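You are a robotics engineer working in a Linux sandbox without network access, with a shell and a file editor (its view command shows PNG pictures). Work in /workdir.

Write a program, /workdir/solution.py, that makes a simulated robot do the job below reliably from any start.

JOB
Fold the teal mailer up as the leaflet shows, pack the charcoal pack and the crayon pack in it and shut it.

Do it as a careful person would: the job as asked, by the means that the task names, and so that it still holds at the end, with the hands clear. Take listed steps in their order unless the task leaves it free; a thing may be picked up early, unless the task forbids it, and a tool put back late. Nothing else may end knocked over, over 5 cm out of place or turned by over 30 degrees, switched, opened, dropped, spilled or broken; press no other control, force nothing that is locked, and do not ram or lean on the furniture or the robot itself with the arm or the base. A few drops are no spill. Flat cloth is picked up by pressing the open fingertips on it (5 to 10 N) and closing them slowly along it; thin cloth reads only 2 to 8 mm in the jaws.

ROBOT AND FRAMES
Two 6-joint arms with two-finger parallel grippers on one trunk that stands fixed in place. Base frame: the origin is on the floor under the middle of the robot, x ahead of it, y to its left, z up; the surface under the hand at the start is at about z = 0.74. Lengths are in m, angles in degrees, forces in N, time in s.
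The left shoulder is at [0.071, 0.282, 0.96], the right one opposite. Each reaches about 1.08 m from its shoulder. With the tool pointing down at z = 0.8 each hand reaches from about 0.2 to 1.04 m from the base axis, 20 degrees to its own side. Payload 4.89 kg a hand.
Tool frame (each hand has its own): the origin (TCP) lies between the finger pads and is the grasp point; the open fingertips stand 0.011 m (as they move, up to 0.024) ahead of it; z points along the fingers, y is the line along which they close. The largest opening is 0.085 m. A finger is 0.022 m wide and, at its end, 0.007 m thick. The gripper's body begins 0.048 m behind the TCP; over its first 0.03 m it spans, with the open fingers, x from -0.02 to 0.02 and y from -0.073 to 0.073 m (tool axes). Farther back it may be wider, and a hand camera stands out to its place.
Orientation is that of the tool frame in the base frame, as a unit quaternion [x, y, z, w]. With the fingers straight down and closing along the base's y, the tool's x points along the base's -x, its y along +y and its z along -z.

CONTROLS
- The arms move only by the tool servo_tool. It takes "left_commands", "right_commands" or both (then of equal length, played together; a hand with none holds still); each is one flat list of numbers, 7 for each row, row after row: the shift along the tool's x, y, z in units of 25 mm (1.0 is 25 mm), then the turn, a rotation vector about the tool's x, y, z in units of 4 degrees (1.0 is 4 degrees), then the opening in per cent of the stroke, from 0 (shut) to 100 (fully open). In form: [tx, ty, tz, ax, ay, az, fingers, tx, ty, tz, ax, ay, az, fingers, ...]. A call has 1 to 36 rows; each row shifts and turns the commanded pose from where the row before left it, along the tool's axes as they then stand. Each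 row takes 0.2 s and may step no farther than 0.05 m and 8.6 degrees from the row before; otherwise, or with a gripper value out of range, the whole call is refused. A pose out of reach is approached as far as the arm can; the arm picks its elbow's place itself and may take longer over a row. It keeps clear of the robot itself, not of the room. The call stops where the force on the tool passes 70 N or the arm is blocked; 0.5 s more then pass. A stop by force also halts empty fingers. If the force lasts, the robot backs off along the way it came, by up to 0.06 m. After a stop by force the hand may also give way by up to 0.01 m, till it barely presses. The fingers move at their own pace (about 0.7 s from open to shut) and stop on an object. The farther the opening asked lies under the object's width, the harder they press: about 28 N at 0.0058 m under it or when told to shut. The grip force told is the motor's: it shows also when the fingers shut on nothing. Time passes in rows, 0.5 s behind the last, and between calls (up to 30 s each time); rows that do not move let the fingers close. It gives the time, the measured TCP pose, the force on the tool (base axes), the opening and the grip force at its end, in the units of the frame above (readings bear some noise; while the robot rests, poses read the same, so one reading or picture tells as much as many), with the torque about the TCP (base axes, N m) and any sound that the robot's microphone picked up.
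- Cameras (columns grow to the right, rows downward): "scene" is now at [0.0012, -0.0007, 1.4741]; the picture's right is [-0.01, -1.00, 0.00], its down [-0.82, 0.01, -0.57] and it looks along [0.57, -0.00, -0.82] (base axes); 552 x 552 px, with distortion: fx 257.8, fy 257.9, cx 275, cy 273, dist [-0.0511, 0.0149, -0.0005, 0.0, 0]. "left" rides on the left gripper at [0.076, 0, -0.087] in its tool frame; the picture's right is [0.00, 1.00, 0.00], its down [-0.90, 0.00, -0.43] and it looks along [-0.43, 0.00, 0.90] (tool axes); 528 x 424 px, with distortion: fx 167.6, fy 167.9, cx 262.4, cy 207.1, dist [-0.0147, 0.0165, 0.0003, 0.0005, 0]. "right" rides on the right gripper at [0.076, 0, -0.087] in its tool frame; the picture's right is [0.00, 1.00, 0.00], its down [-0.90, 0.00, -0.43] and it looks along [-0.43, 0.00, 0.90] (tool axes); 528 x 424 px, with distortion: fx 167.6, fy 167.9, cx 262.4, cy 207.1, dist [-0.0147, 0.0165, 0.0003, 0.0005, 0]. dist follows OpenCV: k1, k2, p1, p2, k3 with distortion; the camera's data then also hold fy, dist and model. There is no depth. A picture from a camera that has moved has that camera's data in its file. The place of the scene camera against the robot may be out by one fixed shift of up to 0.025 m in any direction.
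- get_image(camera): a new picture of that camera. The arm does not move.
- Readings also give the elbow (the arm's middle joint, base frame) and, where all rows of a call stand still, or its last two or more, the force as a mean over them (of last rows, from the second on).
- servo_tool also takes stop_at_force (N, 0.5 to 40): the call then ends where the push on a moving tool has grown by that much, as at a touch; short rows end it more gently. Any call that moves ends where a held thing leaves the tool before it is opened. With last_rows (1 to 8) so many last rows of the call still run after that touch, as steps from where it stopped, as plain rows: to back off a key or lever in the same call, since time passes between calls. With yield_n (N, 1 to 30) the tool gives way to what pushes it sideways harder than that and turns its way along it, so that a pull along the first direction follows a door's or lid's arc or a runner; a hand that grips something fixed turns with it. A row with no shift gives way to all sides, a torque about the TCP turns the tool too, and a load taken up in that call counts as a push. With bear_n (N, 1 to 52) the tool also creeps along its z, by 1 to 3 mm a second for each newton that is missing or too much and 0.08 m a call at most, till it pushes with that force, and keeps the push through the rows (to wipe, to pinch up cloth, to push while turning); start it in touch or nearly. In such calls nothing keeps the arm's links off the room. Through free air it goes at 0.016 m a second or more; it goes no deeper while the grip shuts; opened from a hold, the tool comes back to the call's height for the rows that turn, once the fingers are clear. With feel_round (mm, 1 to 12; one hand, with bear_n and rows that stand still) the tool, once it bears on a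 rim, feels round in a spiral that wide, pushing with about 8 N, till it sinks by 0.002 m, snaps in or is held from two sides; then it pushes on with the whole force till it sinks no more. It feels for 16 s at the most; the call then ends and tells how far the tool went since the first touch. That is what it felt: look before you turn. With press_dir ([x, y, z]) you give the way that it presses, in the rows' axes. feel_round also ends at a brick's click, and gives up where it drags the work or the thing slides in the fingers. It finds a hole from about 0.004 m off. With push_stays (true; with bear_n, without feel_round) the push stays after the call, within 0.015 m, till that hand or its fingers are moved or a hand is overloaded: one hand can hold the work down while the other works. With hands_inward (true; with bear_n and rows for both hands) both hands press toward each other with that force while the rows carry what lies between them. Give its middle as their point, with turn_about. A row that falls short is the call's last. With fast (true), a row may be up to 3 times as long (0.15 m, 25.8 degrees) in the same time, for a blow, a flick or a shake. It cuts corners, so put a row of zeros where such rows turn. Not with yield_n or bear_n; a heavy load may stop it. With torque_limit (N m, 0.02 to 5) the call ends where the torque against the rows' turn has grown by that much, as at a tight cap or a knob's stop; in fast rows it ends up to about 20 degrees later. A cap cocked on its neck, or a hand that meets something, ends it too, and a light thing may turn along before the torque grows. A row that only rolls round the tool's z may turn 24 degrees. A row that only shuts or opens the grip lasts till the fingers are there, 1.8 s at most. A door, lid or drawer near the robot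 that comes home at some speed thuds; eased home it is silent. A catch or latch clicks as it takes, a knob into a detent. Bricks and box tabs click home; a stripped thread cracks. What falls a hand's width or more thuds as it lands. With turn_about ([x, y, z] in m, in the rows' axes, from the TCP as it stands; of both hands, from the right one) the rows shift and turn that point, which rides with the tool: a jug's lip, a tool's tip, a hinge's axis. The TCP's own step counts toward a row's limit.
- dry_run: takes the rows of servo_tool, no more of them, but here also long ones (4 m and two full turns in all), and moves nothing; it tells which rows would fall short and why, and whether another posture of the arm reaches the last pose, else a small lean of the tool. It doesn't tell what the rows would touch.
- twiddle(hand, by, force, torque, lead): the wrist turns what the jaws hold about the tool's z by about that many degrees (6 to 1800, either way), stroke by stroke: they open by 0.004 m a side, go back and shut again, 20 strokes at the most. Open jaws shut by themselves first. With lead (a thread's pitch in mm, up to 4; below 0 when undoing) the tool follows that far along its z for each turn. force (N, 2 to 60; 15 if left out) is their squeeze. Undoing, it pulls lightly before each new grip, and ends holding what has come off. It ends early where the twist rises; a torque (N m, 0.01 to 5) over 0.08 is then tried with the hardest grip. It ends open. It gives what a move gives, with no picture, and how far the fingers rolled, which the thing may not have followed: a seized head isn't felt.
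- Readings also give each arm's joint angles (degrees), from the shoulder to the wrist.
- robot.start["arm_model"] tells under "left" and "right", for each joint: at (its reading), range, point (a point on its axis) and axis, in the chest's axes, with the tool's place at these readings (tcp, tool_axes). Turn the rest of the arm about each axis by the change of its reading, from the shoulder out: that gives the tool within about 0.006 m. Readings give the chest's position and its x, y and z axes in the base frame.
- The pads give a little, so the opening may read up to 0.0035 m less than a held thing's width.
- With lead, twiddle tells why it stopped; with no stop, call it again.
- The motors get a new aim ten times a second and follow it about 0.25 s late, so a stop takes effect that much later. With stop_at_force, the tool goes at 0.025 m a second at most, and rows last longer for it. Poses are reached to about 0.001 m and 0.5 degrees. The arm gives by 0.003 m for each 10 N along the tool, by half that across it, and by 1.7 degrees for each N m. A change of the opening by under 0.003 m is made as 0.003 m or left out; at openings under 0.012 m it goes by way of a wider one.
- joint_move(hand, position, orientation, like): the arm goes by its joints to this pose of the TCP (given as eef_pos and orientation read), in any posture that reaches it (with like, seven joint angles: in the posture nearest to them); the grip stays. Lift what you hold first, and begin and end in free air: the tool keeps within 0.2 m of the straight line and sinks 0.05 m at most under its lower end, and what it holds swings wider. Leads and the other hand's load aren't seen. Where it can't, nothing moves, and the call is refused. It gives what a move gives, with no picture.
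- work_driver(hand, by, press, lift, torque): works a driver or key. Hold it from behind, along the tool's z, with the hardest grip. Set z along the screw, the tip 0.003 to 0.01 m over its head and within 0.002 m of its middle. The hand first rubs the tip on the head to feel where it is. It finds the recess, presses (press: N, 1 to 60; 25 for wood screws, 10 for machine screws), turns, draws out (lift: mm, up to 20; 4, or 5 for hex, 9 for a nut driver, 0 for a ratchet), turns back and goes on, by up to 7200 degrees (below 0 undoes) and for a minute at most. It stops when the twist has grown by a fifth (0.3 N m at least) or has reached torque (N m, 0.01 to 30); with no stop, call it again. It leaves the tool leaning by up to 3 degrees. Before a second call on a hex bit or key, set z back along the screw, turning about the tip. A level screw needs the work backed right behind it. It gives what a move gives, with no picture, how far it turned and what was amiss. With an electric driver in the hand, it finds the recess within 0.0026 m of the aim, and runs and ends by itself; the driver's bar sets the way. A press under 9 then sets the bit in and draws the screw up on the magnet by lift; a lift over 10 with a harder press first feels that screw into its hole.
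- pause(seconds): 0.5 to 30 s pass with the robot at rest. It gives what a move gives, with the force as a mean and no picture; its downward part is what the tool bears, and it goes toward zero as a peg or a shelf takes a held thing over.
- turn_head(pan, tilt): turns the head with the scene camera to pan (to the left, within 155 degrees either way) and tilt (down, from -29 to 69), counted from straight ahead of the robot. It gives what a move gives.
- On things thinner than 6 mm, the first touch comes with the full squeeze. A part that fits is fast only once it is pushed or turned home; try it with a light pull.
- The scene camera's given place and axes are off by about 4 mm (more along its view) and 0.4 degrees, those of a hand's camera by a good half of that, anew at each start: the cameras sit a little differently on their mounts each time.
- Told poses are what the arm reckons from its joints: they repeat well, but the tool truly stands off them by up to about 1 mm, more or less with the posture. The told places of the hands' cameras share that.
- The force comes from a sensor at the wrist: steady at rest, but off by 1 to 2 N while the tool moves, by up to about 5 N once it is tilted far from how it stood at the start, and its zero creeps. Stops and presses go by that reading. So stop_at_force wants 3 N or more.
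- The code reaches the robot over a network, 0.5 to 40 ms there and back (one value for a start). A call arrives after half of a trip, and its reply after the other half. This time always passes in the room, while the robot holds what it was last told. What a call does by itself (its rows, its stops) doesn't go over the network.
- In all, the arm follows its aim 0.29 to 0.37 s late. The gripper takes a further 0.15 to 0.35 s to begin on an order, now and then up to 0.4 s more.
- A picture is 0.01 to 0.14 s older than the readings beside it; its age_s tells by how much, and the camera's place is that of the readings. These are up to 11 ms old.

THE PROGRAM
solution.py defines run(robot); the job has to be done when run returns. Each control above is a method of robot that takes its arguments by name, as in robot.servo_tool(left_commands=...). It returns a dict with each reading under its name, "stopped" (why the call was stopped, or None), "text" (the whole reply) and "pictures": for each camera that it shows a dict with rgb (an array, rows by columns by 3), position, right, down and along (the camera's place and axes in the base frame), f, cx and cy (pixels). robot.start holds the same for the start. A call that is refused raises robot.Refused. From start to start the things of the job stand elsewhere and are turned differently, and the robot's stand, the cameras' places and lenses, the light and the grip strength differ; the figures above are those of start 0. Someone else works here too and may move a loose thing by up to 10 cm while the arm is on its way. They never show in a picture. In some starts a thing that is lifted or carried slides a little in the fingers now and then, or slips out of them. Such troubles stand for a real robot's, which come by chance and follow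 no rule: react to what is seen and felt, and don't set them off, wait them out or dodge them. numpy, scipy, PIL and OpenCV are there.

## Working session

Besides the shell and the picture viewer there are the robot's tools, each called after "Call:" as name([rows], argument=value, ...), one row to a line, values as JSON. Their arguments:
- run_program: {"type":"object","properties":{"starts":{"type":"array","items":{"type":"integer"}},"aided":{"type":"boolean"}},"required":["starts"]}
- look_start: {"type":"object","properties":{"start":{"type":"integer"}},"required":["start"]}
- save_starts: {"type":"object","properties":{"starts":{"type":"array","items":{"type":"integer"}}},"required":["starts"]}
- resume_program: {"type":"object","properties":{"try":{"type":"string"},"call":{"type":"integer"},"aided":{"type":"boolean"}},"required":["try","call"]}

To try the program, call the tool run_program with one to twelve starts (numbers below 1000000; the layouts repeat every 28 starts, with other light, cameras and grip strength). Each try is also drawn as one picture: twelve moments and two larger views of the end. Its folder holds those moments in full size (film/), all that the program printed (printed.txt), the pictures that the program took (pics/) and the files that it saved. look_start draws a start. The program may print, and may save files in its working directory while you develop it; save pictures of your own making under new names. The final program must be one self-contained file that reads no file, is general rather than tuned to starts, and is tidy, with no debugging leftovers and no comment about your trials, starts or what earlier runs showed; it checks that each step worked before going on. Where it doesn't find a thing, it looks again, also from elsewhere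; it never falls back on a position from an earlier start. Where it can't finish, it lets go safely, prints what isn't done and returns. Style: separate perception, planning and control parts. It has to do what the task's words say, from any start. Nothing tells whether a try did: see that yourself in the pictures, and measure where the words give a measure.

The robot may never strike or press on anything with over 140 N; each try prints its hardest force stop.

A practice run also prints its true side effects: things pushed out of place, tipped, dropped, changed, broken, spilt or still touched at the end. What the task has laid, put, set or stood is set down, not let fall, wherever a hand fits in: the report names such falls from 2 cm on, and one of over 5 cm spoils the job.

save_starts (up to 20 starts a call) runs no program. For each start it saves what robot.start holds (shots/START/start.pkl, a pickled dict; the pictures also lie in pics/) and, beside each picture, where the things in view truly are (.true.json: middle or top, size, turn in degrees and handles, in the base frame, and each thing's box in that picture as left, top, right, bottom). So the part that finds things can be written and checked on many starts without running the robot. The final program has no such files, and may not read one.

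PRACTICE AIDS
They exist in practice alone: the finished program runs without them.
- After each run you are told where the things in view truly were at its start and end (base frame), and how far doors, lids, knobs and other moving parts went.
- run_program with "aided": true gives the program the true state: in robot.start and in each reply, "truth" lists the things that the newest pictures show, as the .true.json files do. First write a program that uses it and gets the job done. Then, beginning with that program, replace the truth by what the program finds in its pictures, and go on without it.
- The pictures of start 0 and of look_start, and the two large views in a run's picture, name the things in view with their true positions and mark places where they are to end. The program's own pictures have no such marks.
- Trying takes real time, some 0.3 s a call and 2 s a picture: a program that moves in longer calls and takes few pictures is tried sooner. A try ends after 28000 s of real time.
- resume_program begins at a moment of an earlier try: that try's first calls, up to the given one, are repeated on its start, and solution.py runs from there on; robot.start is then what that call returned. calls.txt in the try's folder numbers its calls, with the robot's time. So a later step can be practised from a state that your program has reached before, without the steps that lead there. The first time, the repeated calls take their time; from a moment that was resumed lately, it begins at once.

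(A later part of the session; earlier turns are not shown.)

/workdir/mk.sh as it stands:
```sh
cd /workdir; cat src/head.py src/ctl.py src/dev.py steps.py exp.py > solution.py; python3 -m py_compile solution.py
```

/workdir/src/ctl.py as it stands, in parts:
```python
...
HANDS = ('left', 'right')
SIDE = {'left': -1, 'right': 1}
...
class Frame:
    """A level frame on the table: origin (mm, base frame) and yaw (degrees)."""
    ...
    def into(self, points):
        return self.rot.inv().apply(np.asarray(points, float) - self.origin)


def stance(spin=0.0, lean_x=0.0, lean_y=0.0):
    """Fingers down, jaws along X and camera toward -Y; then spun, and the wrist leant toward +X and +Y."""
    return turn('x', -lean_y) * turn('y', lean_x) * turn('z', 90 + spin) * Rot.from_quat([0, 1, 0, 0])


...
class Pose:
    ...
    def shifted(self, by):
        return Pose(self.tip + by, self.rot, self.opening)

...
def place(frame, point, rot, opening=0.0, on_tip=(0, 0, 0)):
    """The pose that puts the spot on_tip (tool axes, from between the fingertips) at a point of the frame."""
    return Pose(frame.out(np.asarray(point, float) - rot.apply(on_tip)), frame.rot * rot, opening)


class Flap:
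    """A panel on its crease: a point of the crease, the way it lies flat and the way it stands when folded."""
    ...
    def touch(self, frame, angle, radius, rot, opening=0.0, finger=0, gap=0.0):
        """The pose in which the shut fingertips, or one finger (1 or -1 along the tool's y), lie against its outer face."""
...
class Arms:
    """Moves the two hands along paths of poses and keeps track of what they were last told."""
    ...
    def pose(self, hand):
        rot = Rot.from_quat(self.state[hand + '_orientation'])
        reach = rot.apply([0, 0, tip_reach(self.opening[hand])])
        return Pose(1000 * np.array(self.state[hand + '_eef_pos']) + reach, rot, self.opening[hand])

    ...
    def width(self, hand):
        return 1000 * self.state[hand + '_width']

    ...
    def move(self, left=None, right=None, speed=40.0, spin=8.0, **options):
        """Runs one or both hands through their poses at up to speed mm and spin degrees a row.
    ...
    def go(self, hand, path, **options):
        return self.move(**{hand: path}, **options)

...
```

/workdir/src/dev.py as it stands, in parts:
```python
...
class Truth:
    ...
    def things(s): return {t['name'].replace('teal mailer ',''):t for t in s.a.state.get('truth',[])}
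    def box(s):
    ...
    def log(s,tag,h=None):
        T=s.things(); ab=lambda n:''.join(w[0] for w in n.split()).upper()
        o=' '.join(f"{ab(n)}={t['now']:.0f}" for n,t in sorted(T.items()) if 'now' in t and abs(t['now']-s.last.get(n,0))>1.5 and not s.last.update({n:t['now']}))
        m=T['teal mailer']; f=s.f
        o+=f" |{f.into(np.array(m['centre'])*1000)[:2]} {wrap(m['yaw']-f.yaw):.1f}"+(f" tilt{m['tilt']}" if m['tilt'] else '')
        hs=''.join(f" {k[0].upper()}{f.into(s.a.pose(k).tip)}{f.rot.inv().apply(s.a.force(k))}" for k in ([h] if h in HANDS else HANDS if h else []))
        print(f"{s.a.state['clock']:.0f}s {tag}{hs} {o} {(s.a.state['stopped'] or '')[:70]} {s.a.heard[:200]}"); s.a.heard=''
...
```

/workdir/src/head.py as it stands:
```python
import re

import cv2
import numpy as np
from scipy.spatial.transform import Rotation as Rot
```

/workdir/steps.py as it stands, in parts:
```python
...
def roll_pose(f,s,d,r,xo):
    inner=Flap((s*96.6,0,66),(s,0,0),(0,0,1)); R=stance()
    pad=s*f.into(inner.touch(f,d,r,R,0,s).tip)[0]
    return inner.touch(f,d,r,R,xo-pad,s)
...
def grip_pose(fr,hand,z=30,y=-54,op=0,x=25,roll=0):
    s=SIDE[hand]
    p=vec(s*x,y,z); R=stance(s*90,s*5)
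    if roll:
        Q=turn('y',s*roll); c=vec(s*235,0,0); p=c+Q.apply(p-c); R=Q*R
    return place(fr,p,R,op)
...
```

```bash
cd /workdir && for r in 025 027 028; do echo == $r; sed -n '/^def run/,$p' runs/${r}_start0/solution.py; cut -c1-200 runs/${r}_start0/printed.txt; done
```

```text
== 025
def run(robot):
    a=Arms(robot); T=Truth(a); f=T.box()
    a.move(left=[place(f,(-190,20,100),slant(180,20)),place(f,(-170,0,100),stance())],right=place(f,(170,0,110),stance()))
    position(a,T,22,X=158,Y=0,up=25)
    f=T.box()
    a.move(left=[place(f,(-170,0,110),stance()),place(f,(-40,10,100),stance(0,-15))],right=[place(f,(200,0,80),stance()),place(f,(210,-60,60),stance(0,0,-20))])
    hold(a,'left',f,(-40,10,5.5),stance(0,-15),T=T)
    side_lift(a,T,'right')
    side_roll(a,T,'right')
[0.3 4.3 0. ] -89.0 
[0.3 1.  0. ] -90.0 
151s hold L[-39.5  10.7   2.5][-2.7 -0.8 37.5] BW=70 FW=71 LBE=67 LFE=72 RFE=73 |[-0.3  0. ] 0.0  
152s under R[210.4 -68.   37.4][ 0.7 -0.2  1.9]  |[-0.3  0. ] 0.0  right hand out of reach, approached as far as the arm can: row 2 (row 2: the arm would meet the robot's body; short by 0.016 m and 2.
154s 10 R[211.1 -53.2  -0.9][  5.6 -14.8  30. ]  |[-0.3  0. ] 0.0  
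155s 20 R[205.2 -48.7   8.4][ 0.9 -0.6  1.1]  |[-0.3  0. ] 0.0  
157s 30 R[197.6 -49.3  25.8][ 0.7 -0.5  1. ]  |[-0.3  0. ] 0.0  
158s 45 R[179.8 -49.1  47.7][ 0.8 -0.6  1.1] RBE=66 |[-0.3  0. ] 0.0  
160s 60 R[157.8 -49.3  64.7][ 0.8 -0.3  1.4]  |[ 0.7 -0. ] 0.0  
162s rel R[205.1 -68.6   8.5][ 0.8 -0.3  1.4]  |[ 0.7 -0. ] 0.0  
164s under R[222.1   0.1  24.3][-2.  -0.4  2.3]  |[ 0.7 -0. ] 0.0  
167s 75 R[142.6   0.  114.5][-1.4 -0.5  1.9] RLW=7 |[ 0.7 -0. ] 0.0  
169s 90 R[111.6  -0.1 120.4][-0.6 -0.3  1.9]  |[ 0.7 -0. ] 0.0  
170s 100 R[ 95.3   0.1 116.9][-0.7 -0.5  1.5]  |[ 0.7 -0. ] 0.0  
172s 115 R[ 81.5   0.1 114.1][-0.6  0.2  0.9]  |[ 0.7 -0. ] 0.0  
173s 130 R[ 80.7   0.5 104.6][-0.7 -0.1  1.2]  |[0.7 1. ] 0.0  
174s 150 R[82.2  0.6 90.2][0.  0.3 0.9]  |[0.7 1. ] 0.0  
176s 170 R[87.8  0.5 76. ][-0.7  0.1  0.7]  |[0.7 1. ] 0.0  
178s 190 R[91.5  0.4 60.4][0.2 0.1 0.5]  |[0.7 1. ] 0.0  
== 027
def run(robot):
    a=Arms(robot); T=Truth(a); f=T.box(); f.origin[2]+=1; a.opening['left']=0; a.opening['right']=70; a.aim={h:a.pose(h) for h in HANDS}
    T.log('0','both')
    for d,r,xo in ((205,42,115),(220,40,110),(235,40,107),(245,40,105.5),(255,40,105),(262,40,105)):
        a.go('right',[roll_pose(f,1,d,r,xo)]*3,speed=8); T.log(d,'right'); print('  w',round(a.width('right'),1),a.state['right_gripper_force'])
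    for op in (11,8,0):
        a.go('right',[place(f,(100,0,26),stance(),op)]*3); T.log(op,'both'); print('  w',round(a.width('right'),1),a.state['right_gripper_force'])
    a.go('right',[place(f,(100,0,26),stance(),30)]*3); T.log('open','both')
    a.go('right',[place(f,(100,0,110),stance(),30)]); T.log('up','both')
    for h in ('right','left','scene'): robot.get_image(camera=h)
160s 0 L[-19.1 -53.9  30.1][-0.8 -0.1 -0.3] R[94.3  0.8 61. ][-0.4 -0.3  2.1] BW=64 FW=90 LBE=67 LFE=72 RBE=88 RFE=89 RIW=91 RLW=7 ROW=87 RWT=14 |[0.  0.2] -0.2 tilt1  
162s 205 R[87.5 -0.1 50.9][-0.2  0.3  1.9] RIW=104 |[-0.  -0.8] -0.2 tilt1  
  w 54.8 0.3
163s 220 R[86.9  0.  44.2][-3.7 -0.5  3.2] RIW=117 RWT=8 |[1.  0.2] -0.2 tilt1  
  w 44.0 2.5
165s 235 R[89.7  0.1 36.5][-1.1  0.5  1.7] RBE=90 RIW=127 ROW=90 RWT=12 |[ 1.  -0.8] -0.2 tilt1  
  w 34.1 0.5
166s 245 R[91.  -0.2 33.7][-4.   0.3  5.9] RWT=19 |[1.  0.2] -0.2 tilt1  
  w 29.3 9.9
167s 255 R[92.8 -0.1 33.6][-4.8 -1.7 12.3] RIW=123 RWT=27 |[1.  0.2] -0.2 tilt1  
  w 25.5 24.6
169s 262 R[94.   0.1 32.8][-9.6 -2.  13.2] RIW=122 RWT=30 |[1.  0.2] -0.2 tilt1  
  w 25.3 23.6
170s 11 L[-16.6 -53.5  29.6][ 9.   1.8 -3. ] R[95.5  0.3 32. ][-13.2  -2.4  13.7] RIW=119 RWT=34 |[3.  0.2] -0.2 tilt1  
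  w 24.9 22.2
171s 8 L[-16.5 -53.5  29.5][ 9.   1.6 -2.9] R[95.9  0.6 30.8][-11.   -2.7  11.8] RIW=117 RWT=38 |[3.  0.2] -0.2 tilt1  
  w 23.5 24.7
172s 0 L[-16.5 -53.5  29.5][ 9.2  2.  -3. ] R[96.2  0.6 30.7][-10.3  -2.4  11.1] RWT=40 |[3.  0.2] -0.2 tilt1  
  w 23.1 24.0
175s open L[-17.6 -53.8  29.4][ 5.   1.1 -2.2] R[97.3  0.3 30.2][-8.3 -1.2 10.4] RIW=112 |[2.  0.2] -0.2  
176s up L[-18.6 -54.1  30.2][-0.8 -0.4  0.3] R[ 99.9  -0.3 109.5][0.  0.2 0.2] RBE=68 RFE=86 RIW=72 ROW=50 RWT=20 |[ 1.  -0.8] -0.2 tilt1  
== 028
def run(robot):
    a=Arms(robot); T=Truth(a); f=T.box()
    unhold(a,'left',60); a.go('left',place(f,(-157,20,70),stance(0,-30)))
    hold(a,'left',f,(-157,20,7),stance(0,-30),T=T)
    wall=Flap((30,-54,1.5),(0,-1,0),(0,0,1))
    w=lambda d:wall.touch(f,d,46,stance(0,10,np.interp(d,[60,120],[-22,0])))
    a.go('right',[w(55).shifted([0,0,50]),w(55)])
    for top,dwell in ((145,0),(155,0),(165,0),(165,15),(172,0)):
        a.go('right',[w(d) for d in (70,90,110,130,140,top,top)],speed=12)
        if dwell: a.go('right',[w(top)]*(5*dwell))
        T.log(f'{top} {dwell}','right')
        a.go('right',[w(d) for d in (140,120,100,80,60,55,55)],speed=20); T.log('rel','right'); print('   FW',T.things().get('front wall',{}).get('now'))
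86s hold L[-156.9   19.6    3. ][-0.5 -2.1 38.5] BW=73 FW=78 LWT=2 |[-0.4  0. ] 0.5   SHORT left 16
90s 145 0 R[ 30.3 -23.4  36.4][-0.7 -5.9  5.3] FW=139 LFE=-6 L=3 RFE=-5 |[-0.4  2. ] 0.5  
93s rel R[ 30.  -91.   31.6][ 0.3 -0.7  2. ] FW=80 LFE=-1 RFE=-1 |[-0.4  2. ] 0.5  
   FW 79.8
96s 155 0 R[ 29.8 -17.3  32.9][ 0.5 -9.9 16.5] FW=143 LFE=-10 RFE=-10 |[-0.3  6. ] 2.5  
98s rel R[ 29.7 -91.3  32.2][-0.1 -0.3  1.7] FW=82 LFE=-1 RFE=-1 |[-0.3  6. ] 2.5  
   FW 81.6
102s 165 0 R[ 29.7 -12.   29.4][  2.5 -11.5  29.4] FW=145 LFE=-14 RFE=-13 |[-0.3 12. ] 4.5  
104s rel R[ 29.3 -90.6  31.8][ 0.2 -0.4  2.1] FW=83 LFE=-3 RFE=-3 |[-0.3 12. ] 4.5  
   FW 83.2
124s 165 15 R[ 28.6 -10.1  23.3][-1.2 -2.1 13.5] FW=151 LFE=-38 RFE=-38 |[-0.3 14. ] 4.5  
127s rel R[ 29.5 -90.5  32.2][-0.  -0.4  2. ] FW=90 LFE=-19 RFE=-19 |[-0.3 14. ] 4.5  
   FW 90.1
130s 172 0 R[ 28.6 -10.7  22.4][  2.1 -13.3  29.7] FW=149 LFE=-28 RFE=-28 |[-1.2 16. ] 5.5  
133s rel R[ 29.1 -89.6  31.6][-0.2  0.   1.6] FW=90 LFE=-19 RFE=-19 |[-1.2 16. ] 5.5  
   FW 90.1
```

```bash
cd /workdir && cat >> steps.py <<'E'
def side_up(a,T,hand,f):
    s=SIDE[hand]; other=HANDS[s<0]; out=f.rot.apply([s,0,0])
    p=place(f,(s*216,-10,8),stance(0,s*45))
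    a.move(**{other:[grip_pose(f,other,31),grip_pose(f,other,33,roll=6)],hand:[p.shifted(out*50+[0,0,60]),p.shifted(out*45+[0,0,5])]},speed=20); T.log('lifted','both')
    for n in ('left inner wall','right inner wall'):
        if n in T.things(): print(n,f.into(1000*np.array(T.things()[n]['centre'])))
    a.go(hand,p,speed=15); T.log('under',hand)
    chain=Flap((s*103.3,-10,1.5),(s,0,0),(0,0,1))
    c=lambda d,r=116,**k:chain.touch(f,d,r,stance(0,s*np.interp(d,[30,100],[45,15])),**k)
    a.move(**{other:[grip_pose(f,other,30)],hand:[c(12)]},speed=10); T.log('down','both')
    a.go(hand,[c(d) for d in (20,30,45)],speed=15); T.log('45',hand)
    a.go(hand,[c(d) for d in (60,75)],speed=15); T.log('75',hand)
    a.go(hand,[c(d) for d in (90,90)],speed=15); T.log('90',hand)
    inner=Flap((s*96,0,67),(s,0,0),(0,0,1))
    for d,r,lean,op in ((100,52,15,0),(115,52,12,0),(130,50,10,20),(150,48,5,45),(170,46,0,65),(190,44,0,70)):
        a.go(hand,[inner.touch(f,d,r,stance(0,s*lean),op,s)]*2,speed=8); T.log(d,hand)
def side_lock(a,T,hand,f):
    s=SIDE[hand]
    for d,r,xo in ((205,42,115),(220,40,110),(235,40,107),(245,40,105.5),(255,40,105),(262,40,105)):
        a.go(hand,[roll_pose(f,s,d,r,xo)]*3,speed=8); T.log(d,hand); print('  w',round(a.width(hand),1),a.state[hand+'_gripper_force'])
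    for op in (11,8):
        a.go(hand,[place(f,(s*100,0,26),stance(),op)]*3); T.log(op,'both'); print('  w',round(a.width(hand),1),a.state[hand+'_gripper_force'])
    a.go(hand,[place(f,(s*100,0,26),stance(),30)]*3); T.log('open','both')
    a.go(hand,[place(f,(s*100,0,110),stance(),30)]); T.log('up','both')
E
cat > exp.py <<'E'
def run(robot):
    a=Arms(robot); T=Truth(a); f=T.box(); a.opening={'left':0,'right':0}; a.aim={h:a.pose(h) for h in HANDS}; a.pressed.add('left')
    g=Frame([540,0,740],-90); T.f=g
    side_up(a,T,'right',g)
    side_lock(a,T,'right',g)
E
sh mk.sh; tail -2 runs/030_start0/calls.txt
```

```text
47 123.9 s servo_tool
48 126.2 s servo_tool
```

Call:
resume_program(try="030_start0", call=48, aided=true)

```text
start 0: the program ran to its end; ended at 162 s after 22 calls; force stops 0; side effects: home box front is still touched; picture: runs/031_start0/film.png
truly, at the start (base frame, m): teal mailer middle [0.58, -0.016, 0.741], turned -84.0 degrees; charcoal pack middle [0.652, 0.329, 0.748], turned 64.0 degrees; teal mailer inside top [0.584, -0.016, 0.743], turned -84.0 degrees; crayon pack middle [0.484, -0.329, 0.748], turned 147.0 degrees; teal mailer right inner wall middle [0.602, -0.219, 0.741], turned to 0.0 degrees (shut 90.0, open 0.0); teal mailer right wall top middle [0.598, -0.185, 0.741], turned to 0.0 degrees (shut 90.0, open 0.0); teal mailer right front ear middle [0.51, -0.148, 0.741], turned to -0.0 degrees (shut 90.0, open 0.0); teal mailer right outer wall middle [0.595, -0.15, 0.741], turned to -0.0 degrees (shut 90.0, open 0.0); teal mailer left inner wall middle [0.559, 0.187, 0.741], turned to 0.0 degrees (shut 90.0, open 0.0); teal mailer left lid wing middle [0.737, 0.116, 0.741], turned to 0.0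 degrees (shut 90.0, open 0.0); teal mailer left back ear middle [0.651, 0.116, 0.741], turned to 0.0 degrees (shut 90.0, open 0.0); teal mailer left wall top middle [0.563, 0.153, 0.741], turned to 0.0 degrees (shut 90.0, open 0.0); teal mailer right back ear middle [0.677, -0.13, 0.741], turned to 0.0 degrees (shut 90.0, open 0.0); teal mailer left outer wall middle [0.566, 0.118, 0.741], turned to -0.0 degrees (shut 90.0, open 0.0); teal mailer front wall middle [0.496, -0.025, 0.741], turned to 0.0 degrees (shut 90.0, open 0.0); teal mailer right lid wing middle [0.761, -0.113, 0.741], turned to 0.0 degrees (shut 90.0, open 0.0)
truly, at the end (base frame, m): teal mailer middle [0.54, 0.001, 0.742], turned -90.0 degrees; charcoal pack middle [0.652, 0.329, 0.748], turned 64.0 degrees; teal mailer inside top [0.544, 0.001, 0.743], turned -90.0 degrees; crayon pack middle [0.484, -0.329, 0.748], turned 147.0 degrees; teal mailer front wall middle [0.486, 0.001, 0.773], turned to 89.9 degrees (shut 90.0, open 0.0); teal mailer right inner wall middle [0.54, -0.113, 0.81], turned to 63.2 degrees (shut 90.0, open 0.0); teal mailer right lid wing middle [0.611, -0.114, 0.856], turned to 0.0 degrees (shut 90.0, open 0.0); teal mailer right wall top middle [0.54, -0.141, 0.794], turned to 40.9 degrees (shut 90.0, open 0.0); teal mailer left front ear middle [0.486, 0.125, 0.772], turned to -0.7 degrees (shut 90.0, open 0.0); teal mailer right back ear middle [0.576, -0.102, 0.775], turned to 80.7 degrees (shut 90.0, open 0.0); teal mailer right front ear middle [0.51, -0.1, 0.772], turned to 87.0 degrees (shut 90.0, open 0.0); teal mailer right outer wall middle [0.54, -0.122, 0.766], turned to 51.1 degrees (shut 90.0, open 0.0); teal mailer back wall middle [0.599, 0.001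, 0.773], turned to 81.3 degrees (shut 90.0, open 0.0); teal mailer lid middle [0.611, 0.001, 0.856], turned to 0.6 degrees (shut 90.0, open 0.0); teal mailer left outer wall middle [0.54, 0.136, 0.742], turned to 0.6 degrees (shut 90.0, open 0.0); teal mailer tuck flap middle [0.622, 0.001, 0.935], turned to 1.2 degrees (shut 90.0, open 0.0)
truly, parts that move: teal mailer right inner wall turns from 90 (shut) to 0 (open) degrees: 0 at the start, 0 to 110.8 on the way, 63.2 at the end; teal mailer right wall top turns from 90 (shut) to 0 (open) degrees: 0 at the start, 0 to 78.4 on the way, 40.9 at the end; teal mailer right front ear turns from 90 (shut) to 0 (open) degrees: -0 at the start, -5.9 to 152.3 on the way, 87 at the end; teal mailer right outer wall turns from 90 (shut) to 0 (open) degrees: -0 at the start, -0 to 90.4 on the way, 51.1 at the end; teal mailer left inner wall turns from 90 (shut) to 0 (open) degrees: 0 at the start, 0 to 1.1 on the way, 1.1 at the end; teal mailer left lid wing turns from 90 (shut) to 0 (open) degrees: 0 at the start, 0 to 0 on the way, 0 at the end; teal mailer left back ear turns from 90 (shut) to 0 (open) degrees: 0 at the start, -15.6 to 0 on the way, -14.8 at the end; teal mailer left wall top turns from 90 (shut) to 0 (open) degrees: 0 at the start, 0 to 1.4 on the way, 1.2 at the end
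129s lifted L[-30.  -55.   49.7][-0.6  0.   0. ] R[261.3  -9.4  13.6][-2.2 -1.1  3.6] BW=79 FW=85 LBE=-16 LOW=3 RBE=81 RFE=87 |[-3. -1.] 0.0 tilt7  
left inner wall [-206.    0.    6.]
right inner wall [200.  -2.  39.]
130s under R[216.2  -9.2   8.9][-1.2 -1.3  3.2]  |[-3. -2.] 0.0 tilt7  
131s down L[-24.6 -53.7  29.8][-1.8 -0.4  0.4] R[219.1  -9.6  19. ][-1.3 -1.3  2.5] FW=90 LOW=1 RIW=6 ROW=13 RWT=7 |[-1.  0.] 0.0  
134s 45 R[190.9  -9.5  78.7][-1.8 -0.2  2. ] ROW=41 |[-1.  0.] 0.0  
135s 75 R[141.4  -9.3 112. ][-0.5 -0.4  1.7] RBE=84 ROW=70 |[-1.  0.] 0.0  
137s 90 R[110.9  -9.4 118.8][-0.6  0.   1.6] RBE=88 RFE=89 ROW=85 |[-1.  0.] 0.0  
138s 100 R[ 94.7   0.5 118.5][ 0.3 -0.7  1.7] RBE=90 ROW=90 |[-2.  0.] 0.0  
140s 115 R[ 81.7   0.4 115.8][ 0.9 -0.3  1.4] RIW=13 RWT=15 |[-2.  0.] 0.0  
141s 130 R[ 80.4  -0.1 106.2][ 0.1 -0.3  3.1] RWT=27 |[-2.  0.] 0.0  
142s 150 R[81.9  0.3 92.5][-0.5  0.5  2.5] RWT=46 |[-2.  0.] 0.0  
144s 170 R[87.2  0.1 78.4][-0.7  0.4  2.1] ROW=88 RWT=66 |[-1.  0.] 0.0  
146s 190 R[90.5  0.5 62.7][-0.1  0.3  2.5] RIW=20 ROW=87 RWT=78 |[-1.  0.] 0.0  
147s 205 R[88.2  0.4 52.5][-0.3 -0.1  2.8] RIW=37 RWT=77 |[-1.  0.] 0.0  
  w 53.9 0.3
148s 220 R[87.9 -0.1 44.4][-1.5 -0.1  2.2] RIW=52 RWT=75 |[-1.  0.] 0.0  
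  w 43.6 0.9
150s 235 R[90.2  0.2 37.1][-1.2 -0.3  2.7] RIW=68 |[-1.  0.] 0.0  
  w 33.7 1.3
152s 245 R[91.6  0.2 32.6][-1.5  0.4  1.9] RIW=82 ROW=88 RWT=71 |[-1.  0.] 0.0  
  w 26.8 0.4
153s 255 R[94.4  0.4 29.5][-2.6  0.   1.6] RIW=92 |[-1.  0.] 0.0  
  w 20.5 0.9
154s 262 R[96.6  0.2 27.9][-2.7  0.   2.6] RIW=99 |[-1.  0.] 0.0  
  w 15.6 1.3
155s 11 L[-23.9 -53.7  29.9][ 3.7 -0.  -0.2] R[98.8 -0.1 27.5][-5.  -0.3  2.4] RIW=106 |[0. 0.] 0.0  
  w 12.3 3.9
158s 8 L[-24.5 -53.6  30. ][2.3 0.2 0. ] R[99.3  0.2 27.4][-3.9 -0.2  3.1] BW=81 RIW=111 RWT=69 |[0. 0.] 0.0  
  w 9.2 3.6
161s open L[-24.9 -53.7  30. ][ 0.1 -0.3  0.1] R[99.5 -0.  27. ][-1.3  0.   1. ] RIW=100 RWT=64 |[-1.  0.] 0.0  
162s up L[-25.  -53.7  29.8][-0.1 -0.4 -0.1] R[100.   -0.3 110.8][-0.2  0.5  0.3] RBE=81 RFE=87 RIW=63 ROW=51 RWT=41 |[-1.  0.] 0.0
```

```bash
cd /workdir && cat > exp.py <<'E'
def run(robot):
    a=Arms(robot); T=Truth(a); f=T.box(); a.opening={'left':0,'right':8}; a.aim={h:a.pose(h) for h in HANDS}
    f=Frame([540,0,740],-90); T.f=f; s=1; hand='right'
    T.log('0','both')
    for op,z in ((4,27),(4,23),(4,18),(4,13),(4,9)):
        a.go(hand,[place(f,(s*99.5,0,z),stance(),op)]*3,speed=3); T.log((op,z),'both'); print('  w',round(a.width(hand),1),a.state[hand+'_gripper_force'])
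    a.go(hand,[place(f,(s*100,0,12),stance(),30)]*3); T.log('open','both')
    a.go(hand,[place(f,(s*100,0,110),stance(),30)]); T.log('up','both')
    robot.get_image(camera='right')
E
sh mk.sh; tail -4 runs/031_start0/calls.txt
```

```text
67 155.4 s servo_tool
68 158.1 s servo_tool
69 160.7 s servo_tool
70 162.0 s servo_tool
```

Call:
resume_program(try="031_start0", call=68, aided=true)

```text
start 0: the program ran to its end; ended at 169 s after 8 calls; force stops 0; side effects: home box front is still touched; picture: runs/032_start0/film.png
truly, at the start (base frame, m): teal mailer middle [0.58, -0.016, 0.741], turned -84.0 degrees; charcoal pack middle [0.652, 0.329, 0.748], turned 64.0 degrees; teal mailer inside top [0.584, -0.016, 0.743], turned -84.0 degrees; crayon pack middle [0.484, -0.329, 0.748], turned 147.0 degrees; teal mailer right inner wall middle [0.602, -0.219, 0.741], turned to 0.0 degrees (shut 90.0, open 0.0); teal mailer right wall top middle [0.598, -0.185, 0.741], turned to 0.0 degrees (shut 90.0, open 0.0); teal mailer right front ear middle [0.51, -0.148, 0.741], turned to -0.0 degrees (shut 90.0, open 0.0); teal mailer right outer wall middle [0.595, -0.15, 0.741], turned to -0.0 degrees (shut 90.0, open 0.0); teal mailer left inner wall middle [0.559, 0.187, 0.741], turned to 0.0 degrees (shut 90.0, open 0.0); teal mailer left lid wing middle [0.737, 0.116, 0.741], turned to 0.0 degrees (shut 90.0, open 0.0); teal mailer left back ear middle [0.651, 0.116, 0.741], turned to 0.0 degrees (shut 90.0, open 0.0); teal mailer left wall top middle [0.563, 0.153, 0.741], turned to 0.0 degrees (shut 90.0, open 0.0); teal mailer right back ear middle [0.677, -0.13, 0.741], turned to 0.0 degrees (shut 90.0, open 0.0); teal mailer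 left outer wall middle [0.566, 0.118, 0.741], turned to -0.0 degrees (shut 90.0, open 0.0); teal mailer front wall middle [0.496, -0.025, 0.741], turned to 0.0 degrees (shut 90.0, open 0.0); teal mailer right lid wing middle [0.761, -0.113, 0.741], turned to 0.0 degrees (shut 90.0, open 0.0)
truly, at the end (base frame, m): teal mailer middle [0.54, 0.001, 0.742], turned -90.0 degrees; charcoal pack middle [0.652, 0.329, 0.748], turned 64.0 degrees; teal mailer inside top [0.544, 0.001, 0.743], turned -90.0 degrees; crayon pack middle [0.484, -0.329, 0.748], turned 147.0 degrees; teal mailer front wall middle [0.486, 0.001, 0.773], turned to 90.0 degrees (shut 90.0, open 0.0); teal mailer right wall top middle [0.54, -0.099, 0.806], turned to 71.4 degrees (shut 90.0, open 0.0); teal mailer right lid wing middle [0.61, -0.114, 0.856], turned to 0.0 degrees (shut 90.0, open 0.0); teal mailer right inner wall middle [0.54, -0.095, 0.776], turned to 107.6 degrees (shut 90.0, open 0.0); teal mailer right outer wall middle [0.54, -0.102, 0.773], turned to 89.8 degrees (shut 90.0, open 0.0); teal mailer left front ear middle [0.486, 0.125, 0.772], turned to -0.7 degrees (shut 90.0, open 0.0); teal mailer right back ear middle [0.575, -0.099, 0.775], turned to 89.5 degrees (shut 90.0, open 0.0); teal mailer right front ear middle [0.51, -0.099, 0.772], turned to 89.5 degrees (shut 90.0, open 0.0); teal mailer back wall middle [0.599, 0.001, 0.773], turned to 82.1 degrees (shut 90.0, open 0.0); teal mailer lid middle [0.61, 0.001, 0.856], turned to 0.6 degrees (shut 90.0, open 0.0); teal mailer left outer wall middle [0.54, 0.136, 0.742], turned to 0.7 degrees (shut 90.0, open 0.0); teal mailer tuck flap middle [0.619, 0.001, 0.936], turned to 1.2 degrees (shut 90.0, open 0.0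)
truly, parts that move: teal mailer right inner wall turns from 90 (shut) to 0 (open) degrees: 0 at the start, 0 to 111.6 on the way, 107.6 at the end; teal mailer right wall top turns from 90 (shut) to 0 (open) degrees: 0 at the start, 0 to 78.4 on the way, 71.4 at the end; teal mailer right front ear turns from 90 (shut) to 0 (open) degrees: -0 at the start, -0 to 90 on the way, 89.5 at the end; teal mailer right outer wall turns from 90 (shut) to 0 (open) degrees: -0 at the start, -0 to 90.4 on the way, 89.8 at the end; teal mailer left inner wall turns from 90 (shut) to 0 (open) degrees: 0 at the start, 0 to 0 on the way, 0 at the end; teal mailer left lid wing turns from 90 (shut) to 0 (open) degrees: 0 at the start, 0 to 0 on the way, 0 at the end; teal mailer left back ear turns from 90 (shut) to 0 (open) degrees: 0 at the start, -15.6 to 0 on the way, -14.8 at the end; teal mailer left wall top turns from 90 (shut) to 0 (open) degrees: 0 at the start, 0 to 1.4 on the way, 1.2 at the end
158s 0 L[-24.4 -53.4  29.8][2.3 0.2 0. ] R[99.5  0.2 27.5][-3.9 -0.2  3.1] BW=81 FW=90 LBE=-15 RBE=90 RFE=90 RIW=111 ROW=90 RWT=69 |[0. 0.] 0.0  
160s (4, 27) L[-24.4 -53.5  29.8][ 2.1  0.3 -0.4] R[99.4  0.3 27.6][-4.1 -0.2  3.3]  |[-1.  0.] 0.0  
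  w 9.2 16.9
162s (4, 23) L[-24.4 -53.5  29.8][ 2.6  0.8 -0.7] R[99.4  0.3 27.6][-3.2 -2.5 13.1]  |[-1.  0.] 0.0  
  w 9.2 16.6
163s (4, 18) L[-24.4 -53.5  29.8][ 2.2  1.  -0.6] R[99.3  0.6 25. ][-2.5 -3.  18.5]  |[-1.  0.] 0.0  
  w 9.2 16.9
165s (4, 13) L[-24.4 -53.5  29.8][ 2.7  1.1 -0.5] R[99.3  1.3 19.9][-2.3 -0.6 19.1] RIW=109 RWT=71 |[-1.  0.] 0.0  
  w 9.2 17.2
167s (4, 9) L[-24.4 -53.6  29.8][ 2.5  0.6 -0.7] R[99.   1.4 15.7][-2.4 -0.7 19.3]  |[-1.  0.] 0.0  
  w 9.2 17.5
168s open L[-25.1 -53.6  30. ][-1.2 -0.7 -0.1] R[100.7  -0.2  11.5][-0.2  0.2  0.1]  |[-1.  0.] 0.0  
169s up L[-25.1 -53.6  30. ][-1.  -0.7  0. ] R[100.3   0.1 109.4][-0.8  0.2  0.4]  |[-1.  0.] 0.0
```

```bash
cd /workdir && ls runs/032_start0/pics; cat runs/032_start0/calls.txt | tail -9; python3 -c "
import pickle
s=pickle.load(open('shots/0/start.pkl','rb')); print(s.keys()); print(s['text'][:1500])"
```

```text
104_right.json
104_right.png
68 158.1 s servo_tool
69 160.1 s servo_tool
70 161.6 s servo_tool
71 163.1 s servo_tool
72 165.3 s servo_tool
73 166.8 s servo_tool
74 168.1 s servo_tool
75 169.4 s servo_tool
76 169.4 s get_image
dict_keys(['stopped', 'text', 'clock', 'left_eef_pos', 'left_orientation', 'left_contact_force', 'left_ft_torque', 'left_width', 'left_gripper_force', 'left_joint angles', 'left_elbow', 'right_eef_pos', 'right_orientation', 'right_contact_force', 'right_ft_torque', 'right_width', 'right_gripper_force', 'right_joint angles', 'right_elbow', 'chest position', 'chest axes', 'head pan, tilt', 'pictures', 'arm_model'])
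clock: 0.0
left_eef_pos: [0.7152, 0.337, 1.0013]
left_orientation: [0.0, 1.0, 0.0, 0.0]
left_contact_force: [0.0, 0.0, 0.0]
left_ft_torque: [0.0, 0.0, 0.0]
left_width: 0.0851
left_gripper_force: 0.1
left_joint angles: [-4.5, 23.5, 0.0, 82.3, 105.8, 90.0, -4.5]
left_elbow: [0.2291, 0.426, 1.35]
right_eef_pos: [0.5412, -0.2689, 1.038]
right_orientation: [0.001, 1.0, 0.0, 0.0]
right_contact_force: [0.0, 0.0, 0.0]
right_ft_torque: [0.0, 0.0, 0.0]
right_width: 0.0851
right_gripper_force: 0.0
right_joint angles: [2.0, 1.2, 0.0, 104.4, 105.5, 90.0, 2.1]
right_elbow: [0.0679, -0.4129, 1.3851]
chest position: [0.0, -0.0001, 0.96]
chest axes: [[1.0, -0.0002, 0.0], [0.0002, 1.0, 0.0], [0.0, 0.0, 1.0]]
head pan, tilt: [-0.4, 55.0]
```

View /workdir/runs/032_start0/film.png

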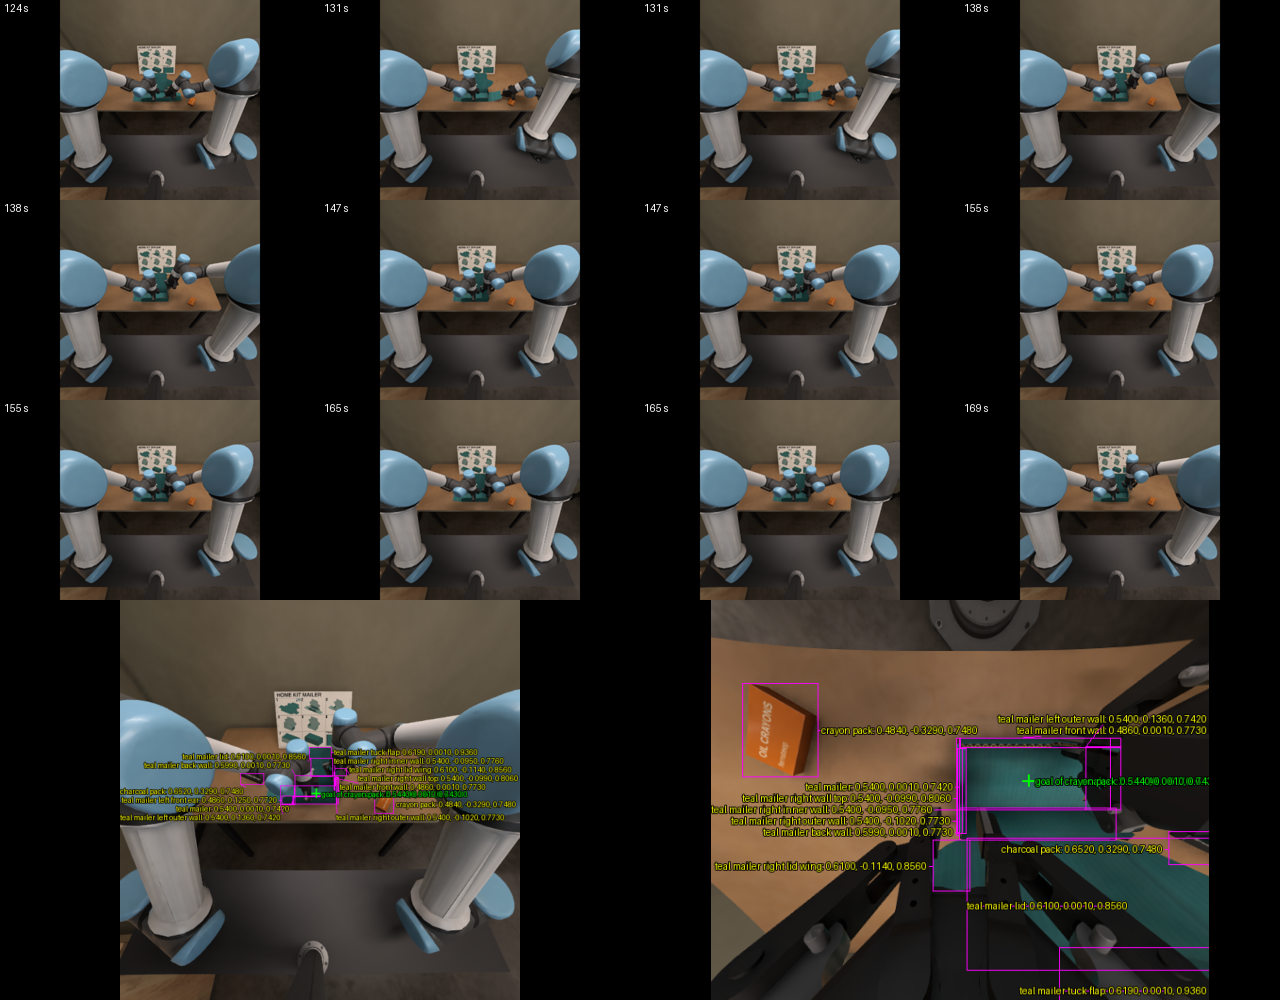

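```bash
cd /workdir && python3 -c "
import cv2
i=cv2.imread('runs/032_start0/pics/104_right.png'); c=i[90:290,220:460]; cv2.imwrite('v/a.png',cv2.resize(c,None,fx=3.5,fy=3.5,interpolation=cv2.INTER_CUBIC))"; cat runs/032_start0/pics/104_right.json
```

```text
{"position": [0.4637, -0.101, 0.9598], "right": [-0.004, 1.0, -0.0015], "down": [0.9012, 0.0043, 0.4335], "along": [0.4335, 0.0003, -0.9012], "f": 167.6, "cx": 262.4, "cy": 207.1, "fy": 167.9, "dist": [-0.0147, 0.0165, 0.0003, 0.0005, 0], "model": "radial", "age_s": 0.075}
```

View /workdir/v/a.png

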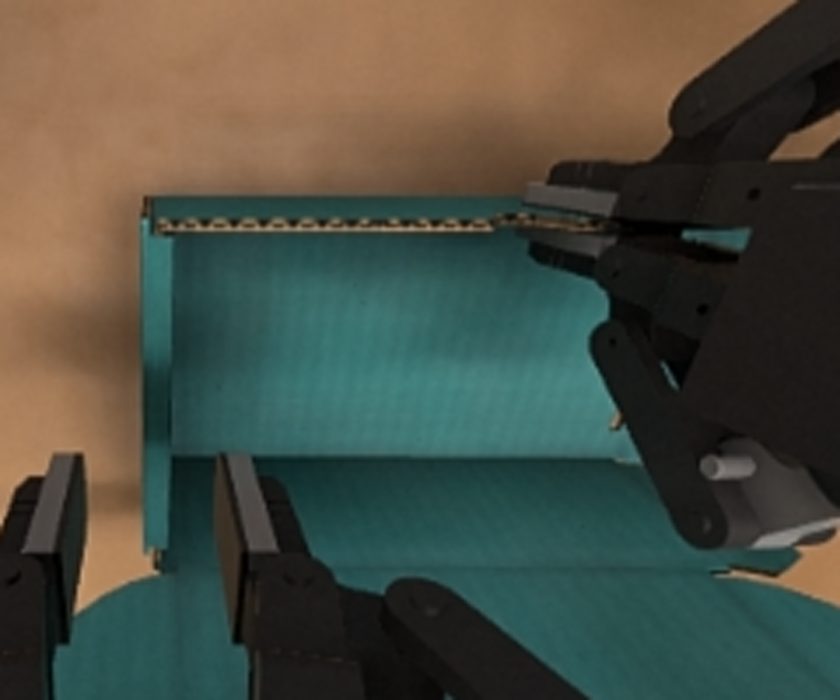

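```bash
cd /workdir && cat > exp.py <<'E'
def run(robot):
    a=Arms(robot); T=Truth(a); f=T.box(); a.opening={'left':0,'right':8}; a.aim={h:a.pose(h) for h in HANDS}
    f=Frame([540,0,740],-90); T.f=f; s=1; hand='right'
    T.log('0','both'); keys=set(a.state)
    for op,z in ((4,27),(4,23),(4,18),(4,13)):
        a.go(hand,[place(f,(s*99.5,0,z),stance(),op)]*3,speed=3); T.log((op,z)); print(set(a.state)-keys, [l for l in a.state['text'].split('\n') if re.search('click|sound|micro|hear',l)])
    a.go(hand,[place(f,(s*100,0,15),stance(),30)]*3)
    a.go(hand,[place(f,(s*100,0,85),stance(),30),place(f,(s*100,0,85),stance(),0)]+[place(f,(s*100,0,75),stance(),0)]*2); T.log('up','both')
    for z in (68,66,64,62,60,58):
        a.go(hand,[place(f,(s*100,0,z),stance(),0)]*3,speed=3); T.log(z,hand); print(set(a.state)-keys, [l for l in a.state['text'].split('\n') if re.search('click|sound|micro|hear',l)])
    a.go(hand,[place(f,(s*100,0,90),stance(),0)]); T.log('up','both')
    print({n:t['now'] for n,t in T.things().items() if 'now' in t})
E
sh mk.sh
```

```text
(no output)
```

Call:
resume_program(try="031_start0", call=68, aided=true)

```text
start 0: the program ran to its end; ended at 178 s after 13 calls; force stops 0; side effects: home box front is still touched; picture: runs/033_start0/film.png
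truly, at the start (base frame, m): teal mailer middle [0.58, -0.016, 0.741], turned -84.0 degrees; charcoal pack middle [0.652, 0.329, 0.748], turned 64.0 degrees; teal mailer inside top [0.584, -0.016, 0.743], turned -84.0 degrees; crayon pack middle [0.484, -0.329, 0.748], turned 147.0 degrees; teal mailer right inner wall middle [0.602, -0.219, 0.741], turned to 0.0 degrees (shut 90.0, open 0.0); teal mailer right wall top middle [0.598, -0.185, 0.741], turned to 0.0 degrees (shut 90.0, open 0.0); teal mailer right front ear middle [0.51, -0.148, 0.741], turned to -0.0 degrees (shut 90.0, open 0.0); teal mailer right outer wall middle [0.595, -0.15, 0.741], turned to -0.0 degrees (shut 90.0, open 0.0); teal mailer left inner wall middle [0.559, 0.187, 0.741], turned to 0.0 degrees (shut 90.0, open 0.0); teal mailer left lid wing middle [0.737, 0.116, 0.741], turned to 0.0 degrees (shut 90.0, open 0.0); teal mailer left back ear middle [0.651, 0.116, 0.741], turned to 0.0 degrees (shut 90.0, open 0.0); teal mailer left wall top middle [0.563, 0.153, 0.741], turned to 0.0 degrees (shut 90.0, open 0.0); teal mailer right back ear middle [0.677, -0.13, 0.741], turned to 0.0 degrees (shut 90.0, open 0.0); teal mailer left outer wall middle [0.566, 0.118, 0.741], turned to -0.0 degrees (shut 90.0, open 0.0); teal mailer front wall middle [0.496, -0.025, 0.741], turned to 0.0 degrees (shut 90.0, open 0.0); teal mailer right lid wing middle [0.761, -0.113, 0.741], turned to 0.0 degrees (shut 90.0, open 0.0)
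truly, at the end (base frame, m): teal mailer middle [0.54, 0.001, 0.742], turned -90.0 degrees; charcoal pack middle [0.652, 0.329, 0.748], turned 64.0 degrees; teal mailer inside top [0.544, 0.001, 0.743], turned -90.0 degrees; crayon pack middle [0.484, -0.329, 0.748], turned 147.0 degrees; teal mailer front wall middle [0.486, 0.001, 0.773], turned to 89.9 degrees (shut 90.0, open 0.0); teal mailer right inner wall middle [0.541, -0.115, 0.809], turned to 65.6 degrees (shut 90.0, open 0.0); teal mailer right lid wing middle [0.61, -0.114, 0.856], turned to 0.0 degrees (shut 90.0, open 0.0); teal mailer right wall top middle [0.541, -0.143, 0.793], turned to 41.0 degrees (shut 90.0, open 0.0); teal mailer right front ear middle [0.51, -0.1, 0.772], turned to 87.0 degrees (shut 90.0, open 0.0); teal mailer right outer wall middle [0.541, -0.123, 0.766], turned to 49.4 degrees (shut 90.0, open 0.0); teal mailer left front ear middle [0.486, 0.125, 0.772], turned to -0.7 degrees (shut 90.0, open 0.0); teal mailer back wall middle [0.599, 0.002, 0.773], turned to 82.4 degrees (shut 90.0, open 0.0); teal mailer lid middle [0.609, 0.002, 0.856], turned to 0.5 degrees (shut 90.0, open 0.0); teal mailer left outer wall middle [0.54, 0.136, 0.742], turned to 0.6 degrees (shut 90.0, open 0.0); teal mailer tuck flap middle [0.619, 0.002, 0.936], turned to 1.1 degrees (shut 90.0, open 0.0); teal mailer left back ear middle [0.604, 0.125, 0.771], turned to -14.8 degrees (shut 90.0, open 0.0)
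truly, parts that move: teal mailer right inner wall turns from 90 (shut) to 0 (open) degrees: 0 at the start, 0 to 111.6 on the way, 65.6 at the end; teal mailer right wall top turns from 90 (shut) to 0 (open) degrees: 0 at the start, 0 to 71 on the way, 41 at the end; teal mailer right front ear turns from 90 (shut) to 0 (open) degrees: -0 at the start, -0 to 89.6 on the way, 87 at the end; teal mailer right outer wall turns from 90 (shut) to 0 (open) degrees: -0 at the start, -0 to 90 on the way, 49.4 at the end; teal mailer left inner wall turns from 90 (shut) to 0 (open) degrees: 0 at the start, 0 to 1.1 on the way, 1.1 at the end; teal mailer left lid wing turns from 90 (shut) to 0 (open) degrees: 0 at the start, 0 to 0.1 on the way, 0.1 at the end; teal mailer left back ear turns from 90 (shut) to 0 (open) degrees: 0 at the start, -14.8 to 0 on the way, -14.8 at the end; teal mailer left wall top turns from 90 (shut) to 0 (open) degrees: 0 at the start, 0 to 0 on the way, 0 at the end
158s 0 L[-24.4 -53.4  29.8][2.3 0.2 0. ] R[99.5  0.2 27.5][-3.9 -0.2  3.1] BW=81 FW=90 LBE=-15 RFE=90 RIW=111 ROW=90 RWT=69 |[0. 0.] 0.0  
160s (4, 27)  |[-1.  0.] 0.0  
set() []
162s (4, 23)  |[-1.  0.] 0.0  
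set() []
163s (4, 18)  |[-1.  0.] 0.0  
set() []
165s (4, 13) RIW=109 RWT=71 |[-1.  0.] 0.0  
set() []
169s up L[-25.  -53.4  30. ][-0.4 -0.7  0.2] R[99.8  0.4 74.7][0.1 0.1 0.7] RFE=87 RIW=68 ROW=51 RWT=42 |[-1.  0.] 0.0  
171s 68 R[99.8  0.2 67.9][ 0.3 -1.   3.7] RIW=73 RWT=44 |[-1.  0.] 0.0  
set() []
172s 66 R[99.7  0.2 67.4][ 0.2 -1.2  6.8]  |[-1.  0.] 0.0  
set() []
174s 64 R[99.6  0.3 67.2][-0.1 -1.8 10.1]  |[-1.  0.] 0.0  
set() []
175s 62 R[99.9  0.3 66.9][-0.1 -2.7 14.6] ROW=49 |[-1.  0.] 0.0  
set() []
176s 60 R[99.2  0.6 66.6][-0.2 -3.1 17.8]  |[-1.  0.] 0.0  
set() []
177s 58 R[99.3  0.6 66.3][-0.  -4.3 22.1]  |[-1.  0.] 0.0  
set() []
178s up L[-25.1 -53.4  30. ][-0.2 -0.4  0.6] R[100.3   0.4  88.8][0.  0.4 0.3] RIW=66 RWT=41 |[-1.  0.] 0.0  
{'front wall': 89.9, 'right inner wall': 65.6, 'right wall top': 41.0, 'right front ear': 87.0, 'right outer wall': 49.4, 'left front ear': -0.7, 'back wall': 82.4, 'lid': 0.5, 'left outer wall': 0.6, 'tuck flap': 1.1, 'left back ear': -14.8, 'left lid wing': 0.1}
```

```bash
cd /workdir && cat > exp.py <<'E'
def run(robot):
    a=Arms(robot); T=Truth(a); f=T.box(); a.opening={'left':0,'right':11}; a.aim={h:a.pose(h) for h in HANDS}
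    f=Frame([540,0,740],-90); T.f=f; s=1; hand='right'
    T.log('0','both'); keys=set(a.state); R=stance(0,0,-30)
    a.go(hand,[place(f,(s*99.5,20,26),R,11)]*3); T.log('lean','both')
    for z in (20,17,15,13,11,9,7):
        a.go(hand,[place(f,(s*99.5,20,z),R,11)]*3,speed=3); T.log(z,hand); print(round(a.width(hand),1),a.state[hand+'_gripper_force'],set(a.state)-keys, [l for l in a.state['text'].split('\n') if re.search('click|sound|micro|hear',l)])
    a.go(hand,[place(f,(s*99.5,20,7),R,7)]*3,speed=3); T.log('squeeze',hand); print(round(a.width(hand),1),a.state[hand+'_gripper_force'],set(a.state)-keys)
    a.go(hand,[place(f,(s*100,20,9),R,30)]*3); T.log('open','both')
    a.go(hand,[place(f,(s*100,0,95),R,30)]); T.log('up','both')
    print({n:t['now'] for n,t in T.things().items() if 'now' in t})
E
sh mk.sh
```

```text
(no output)
```

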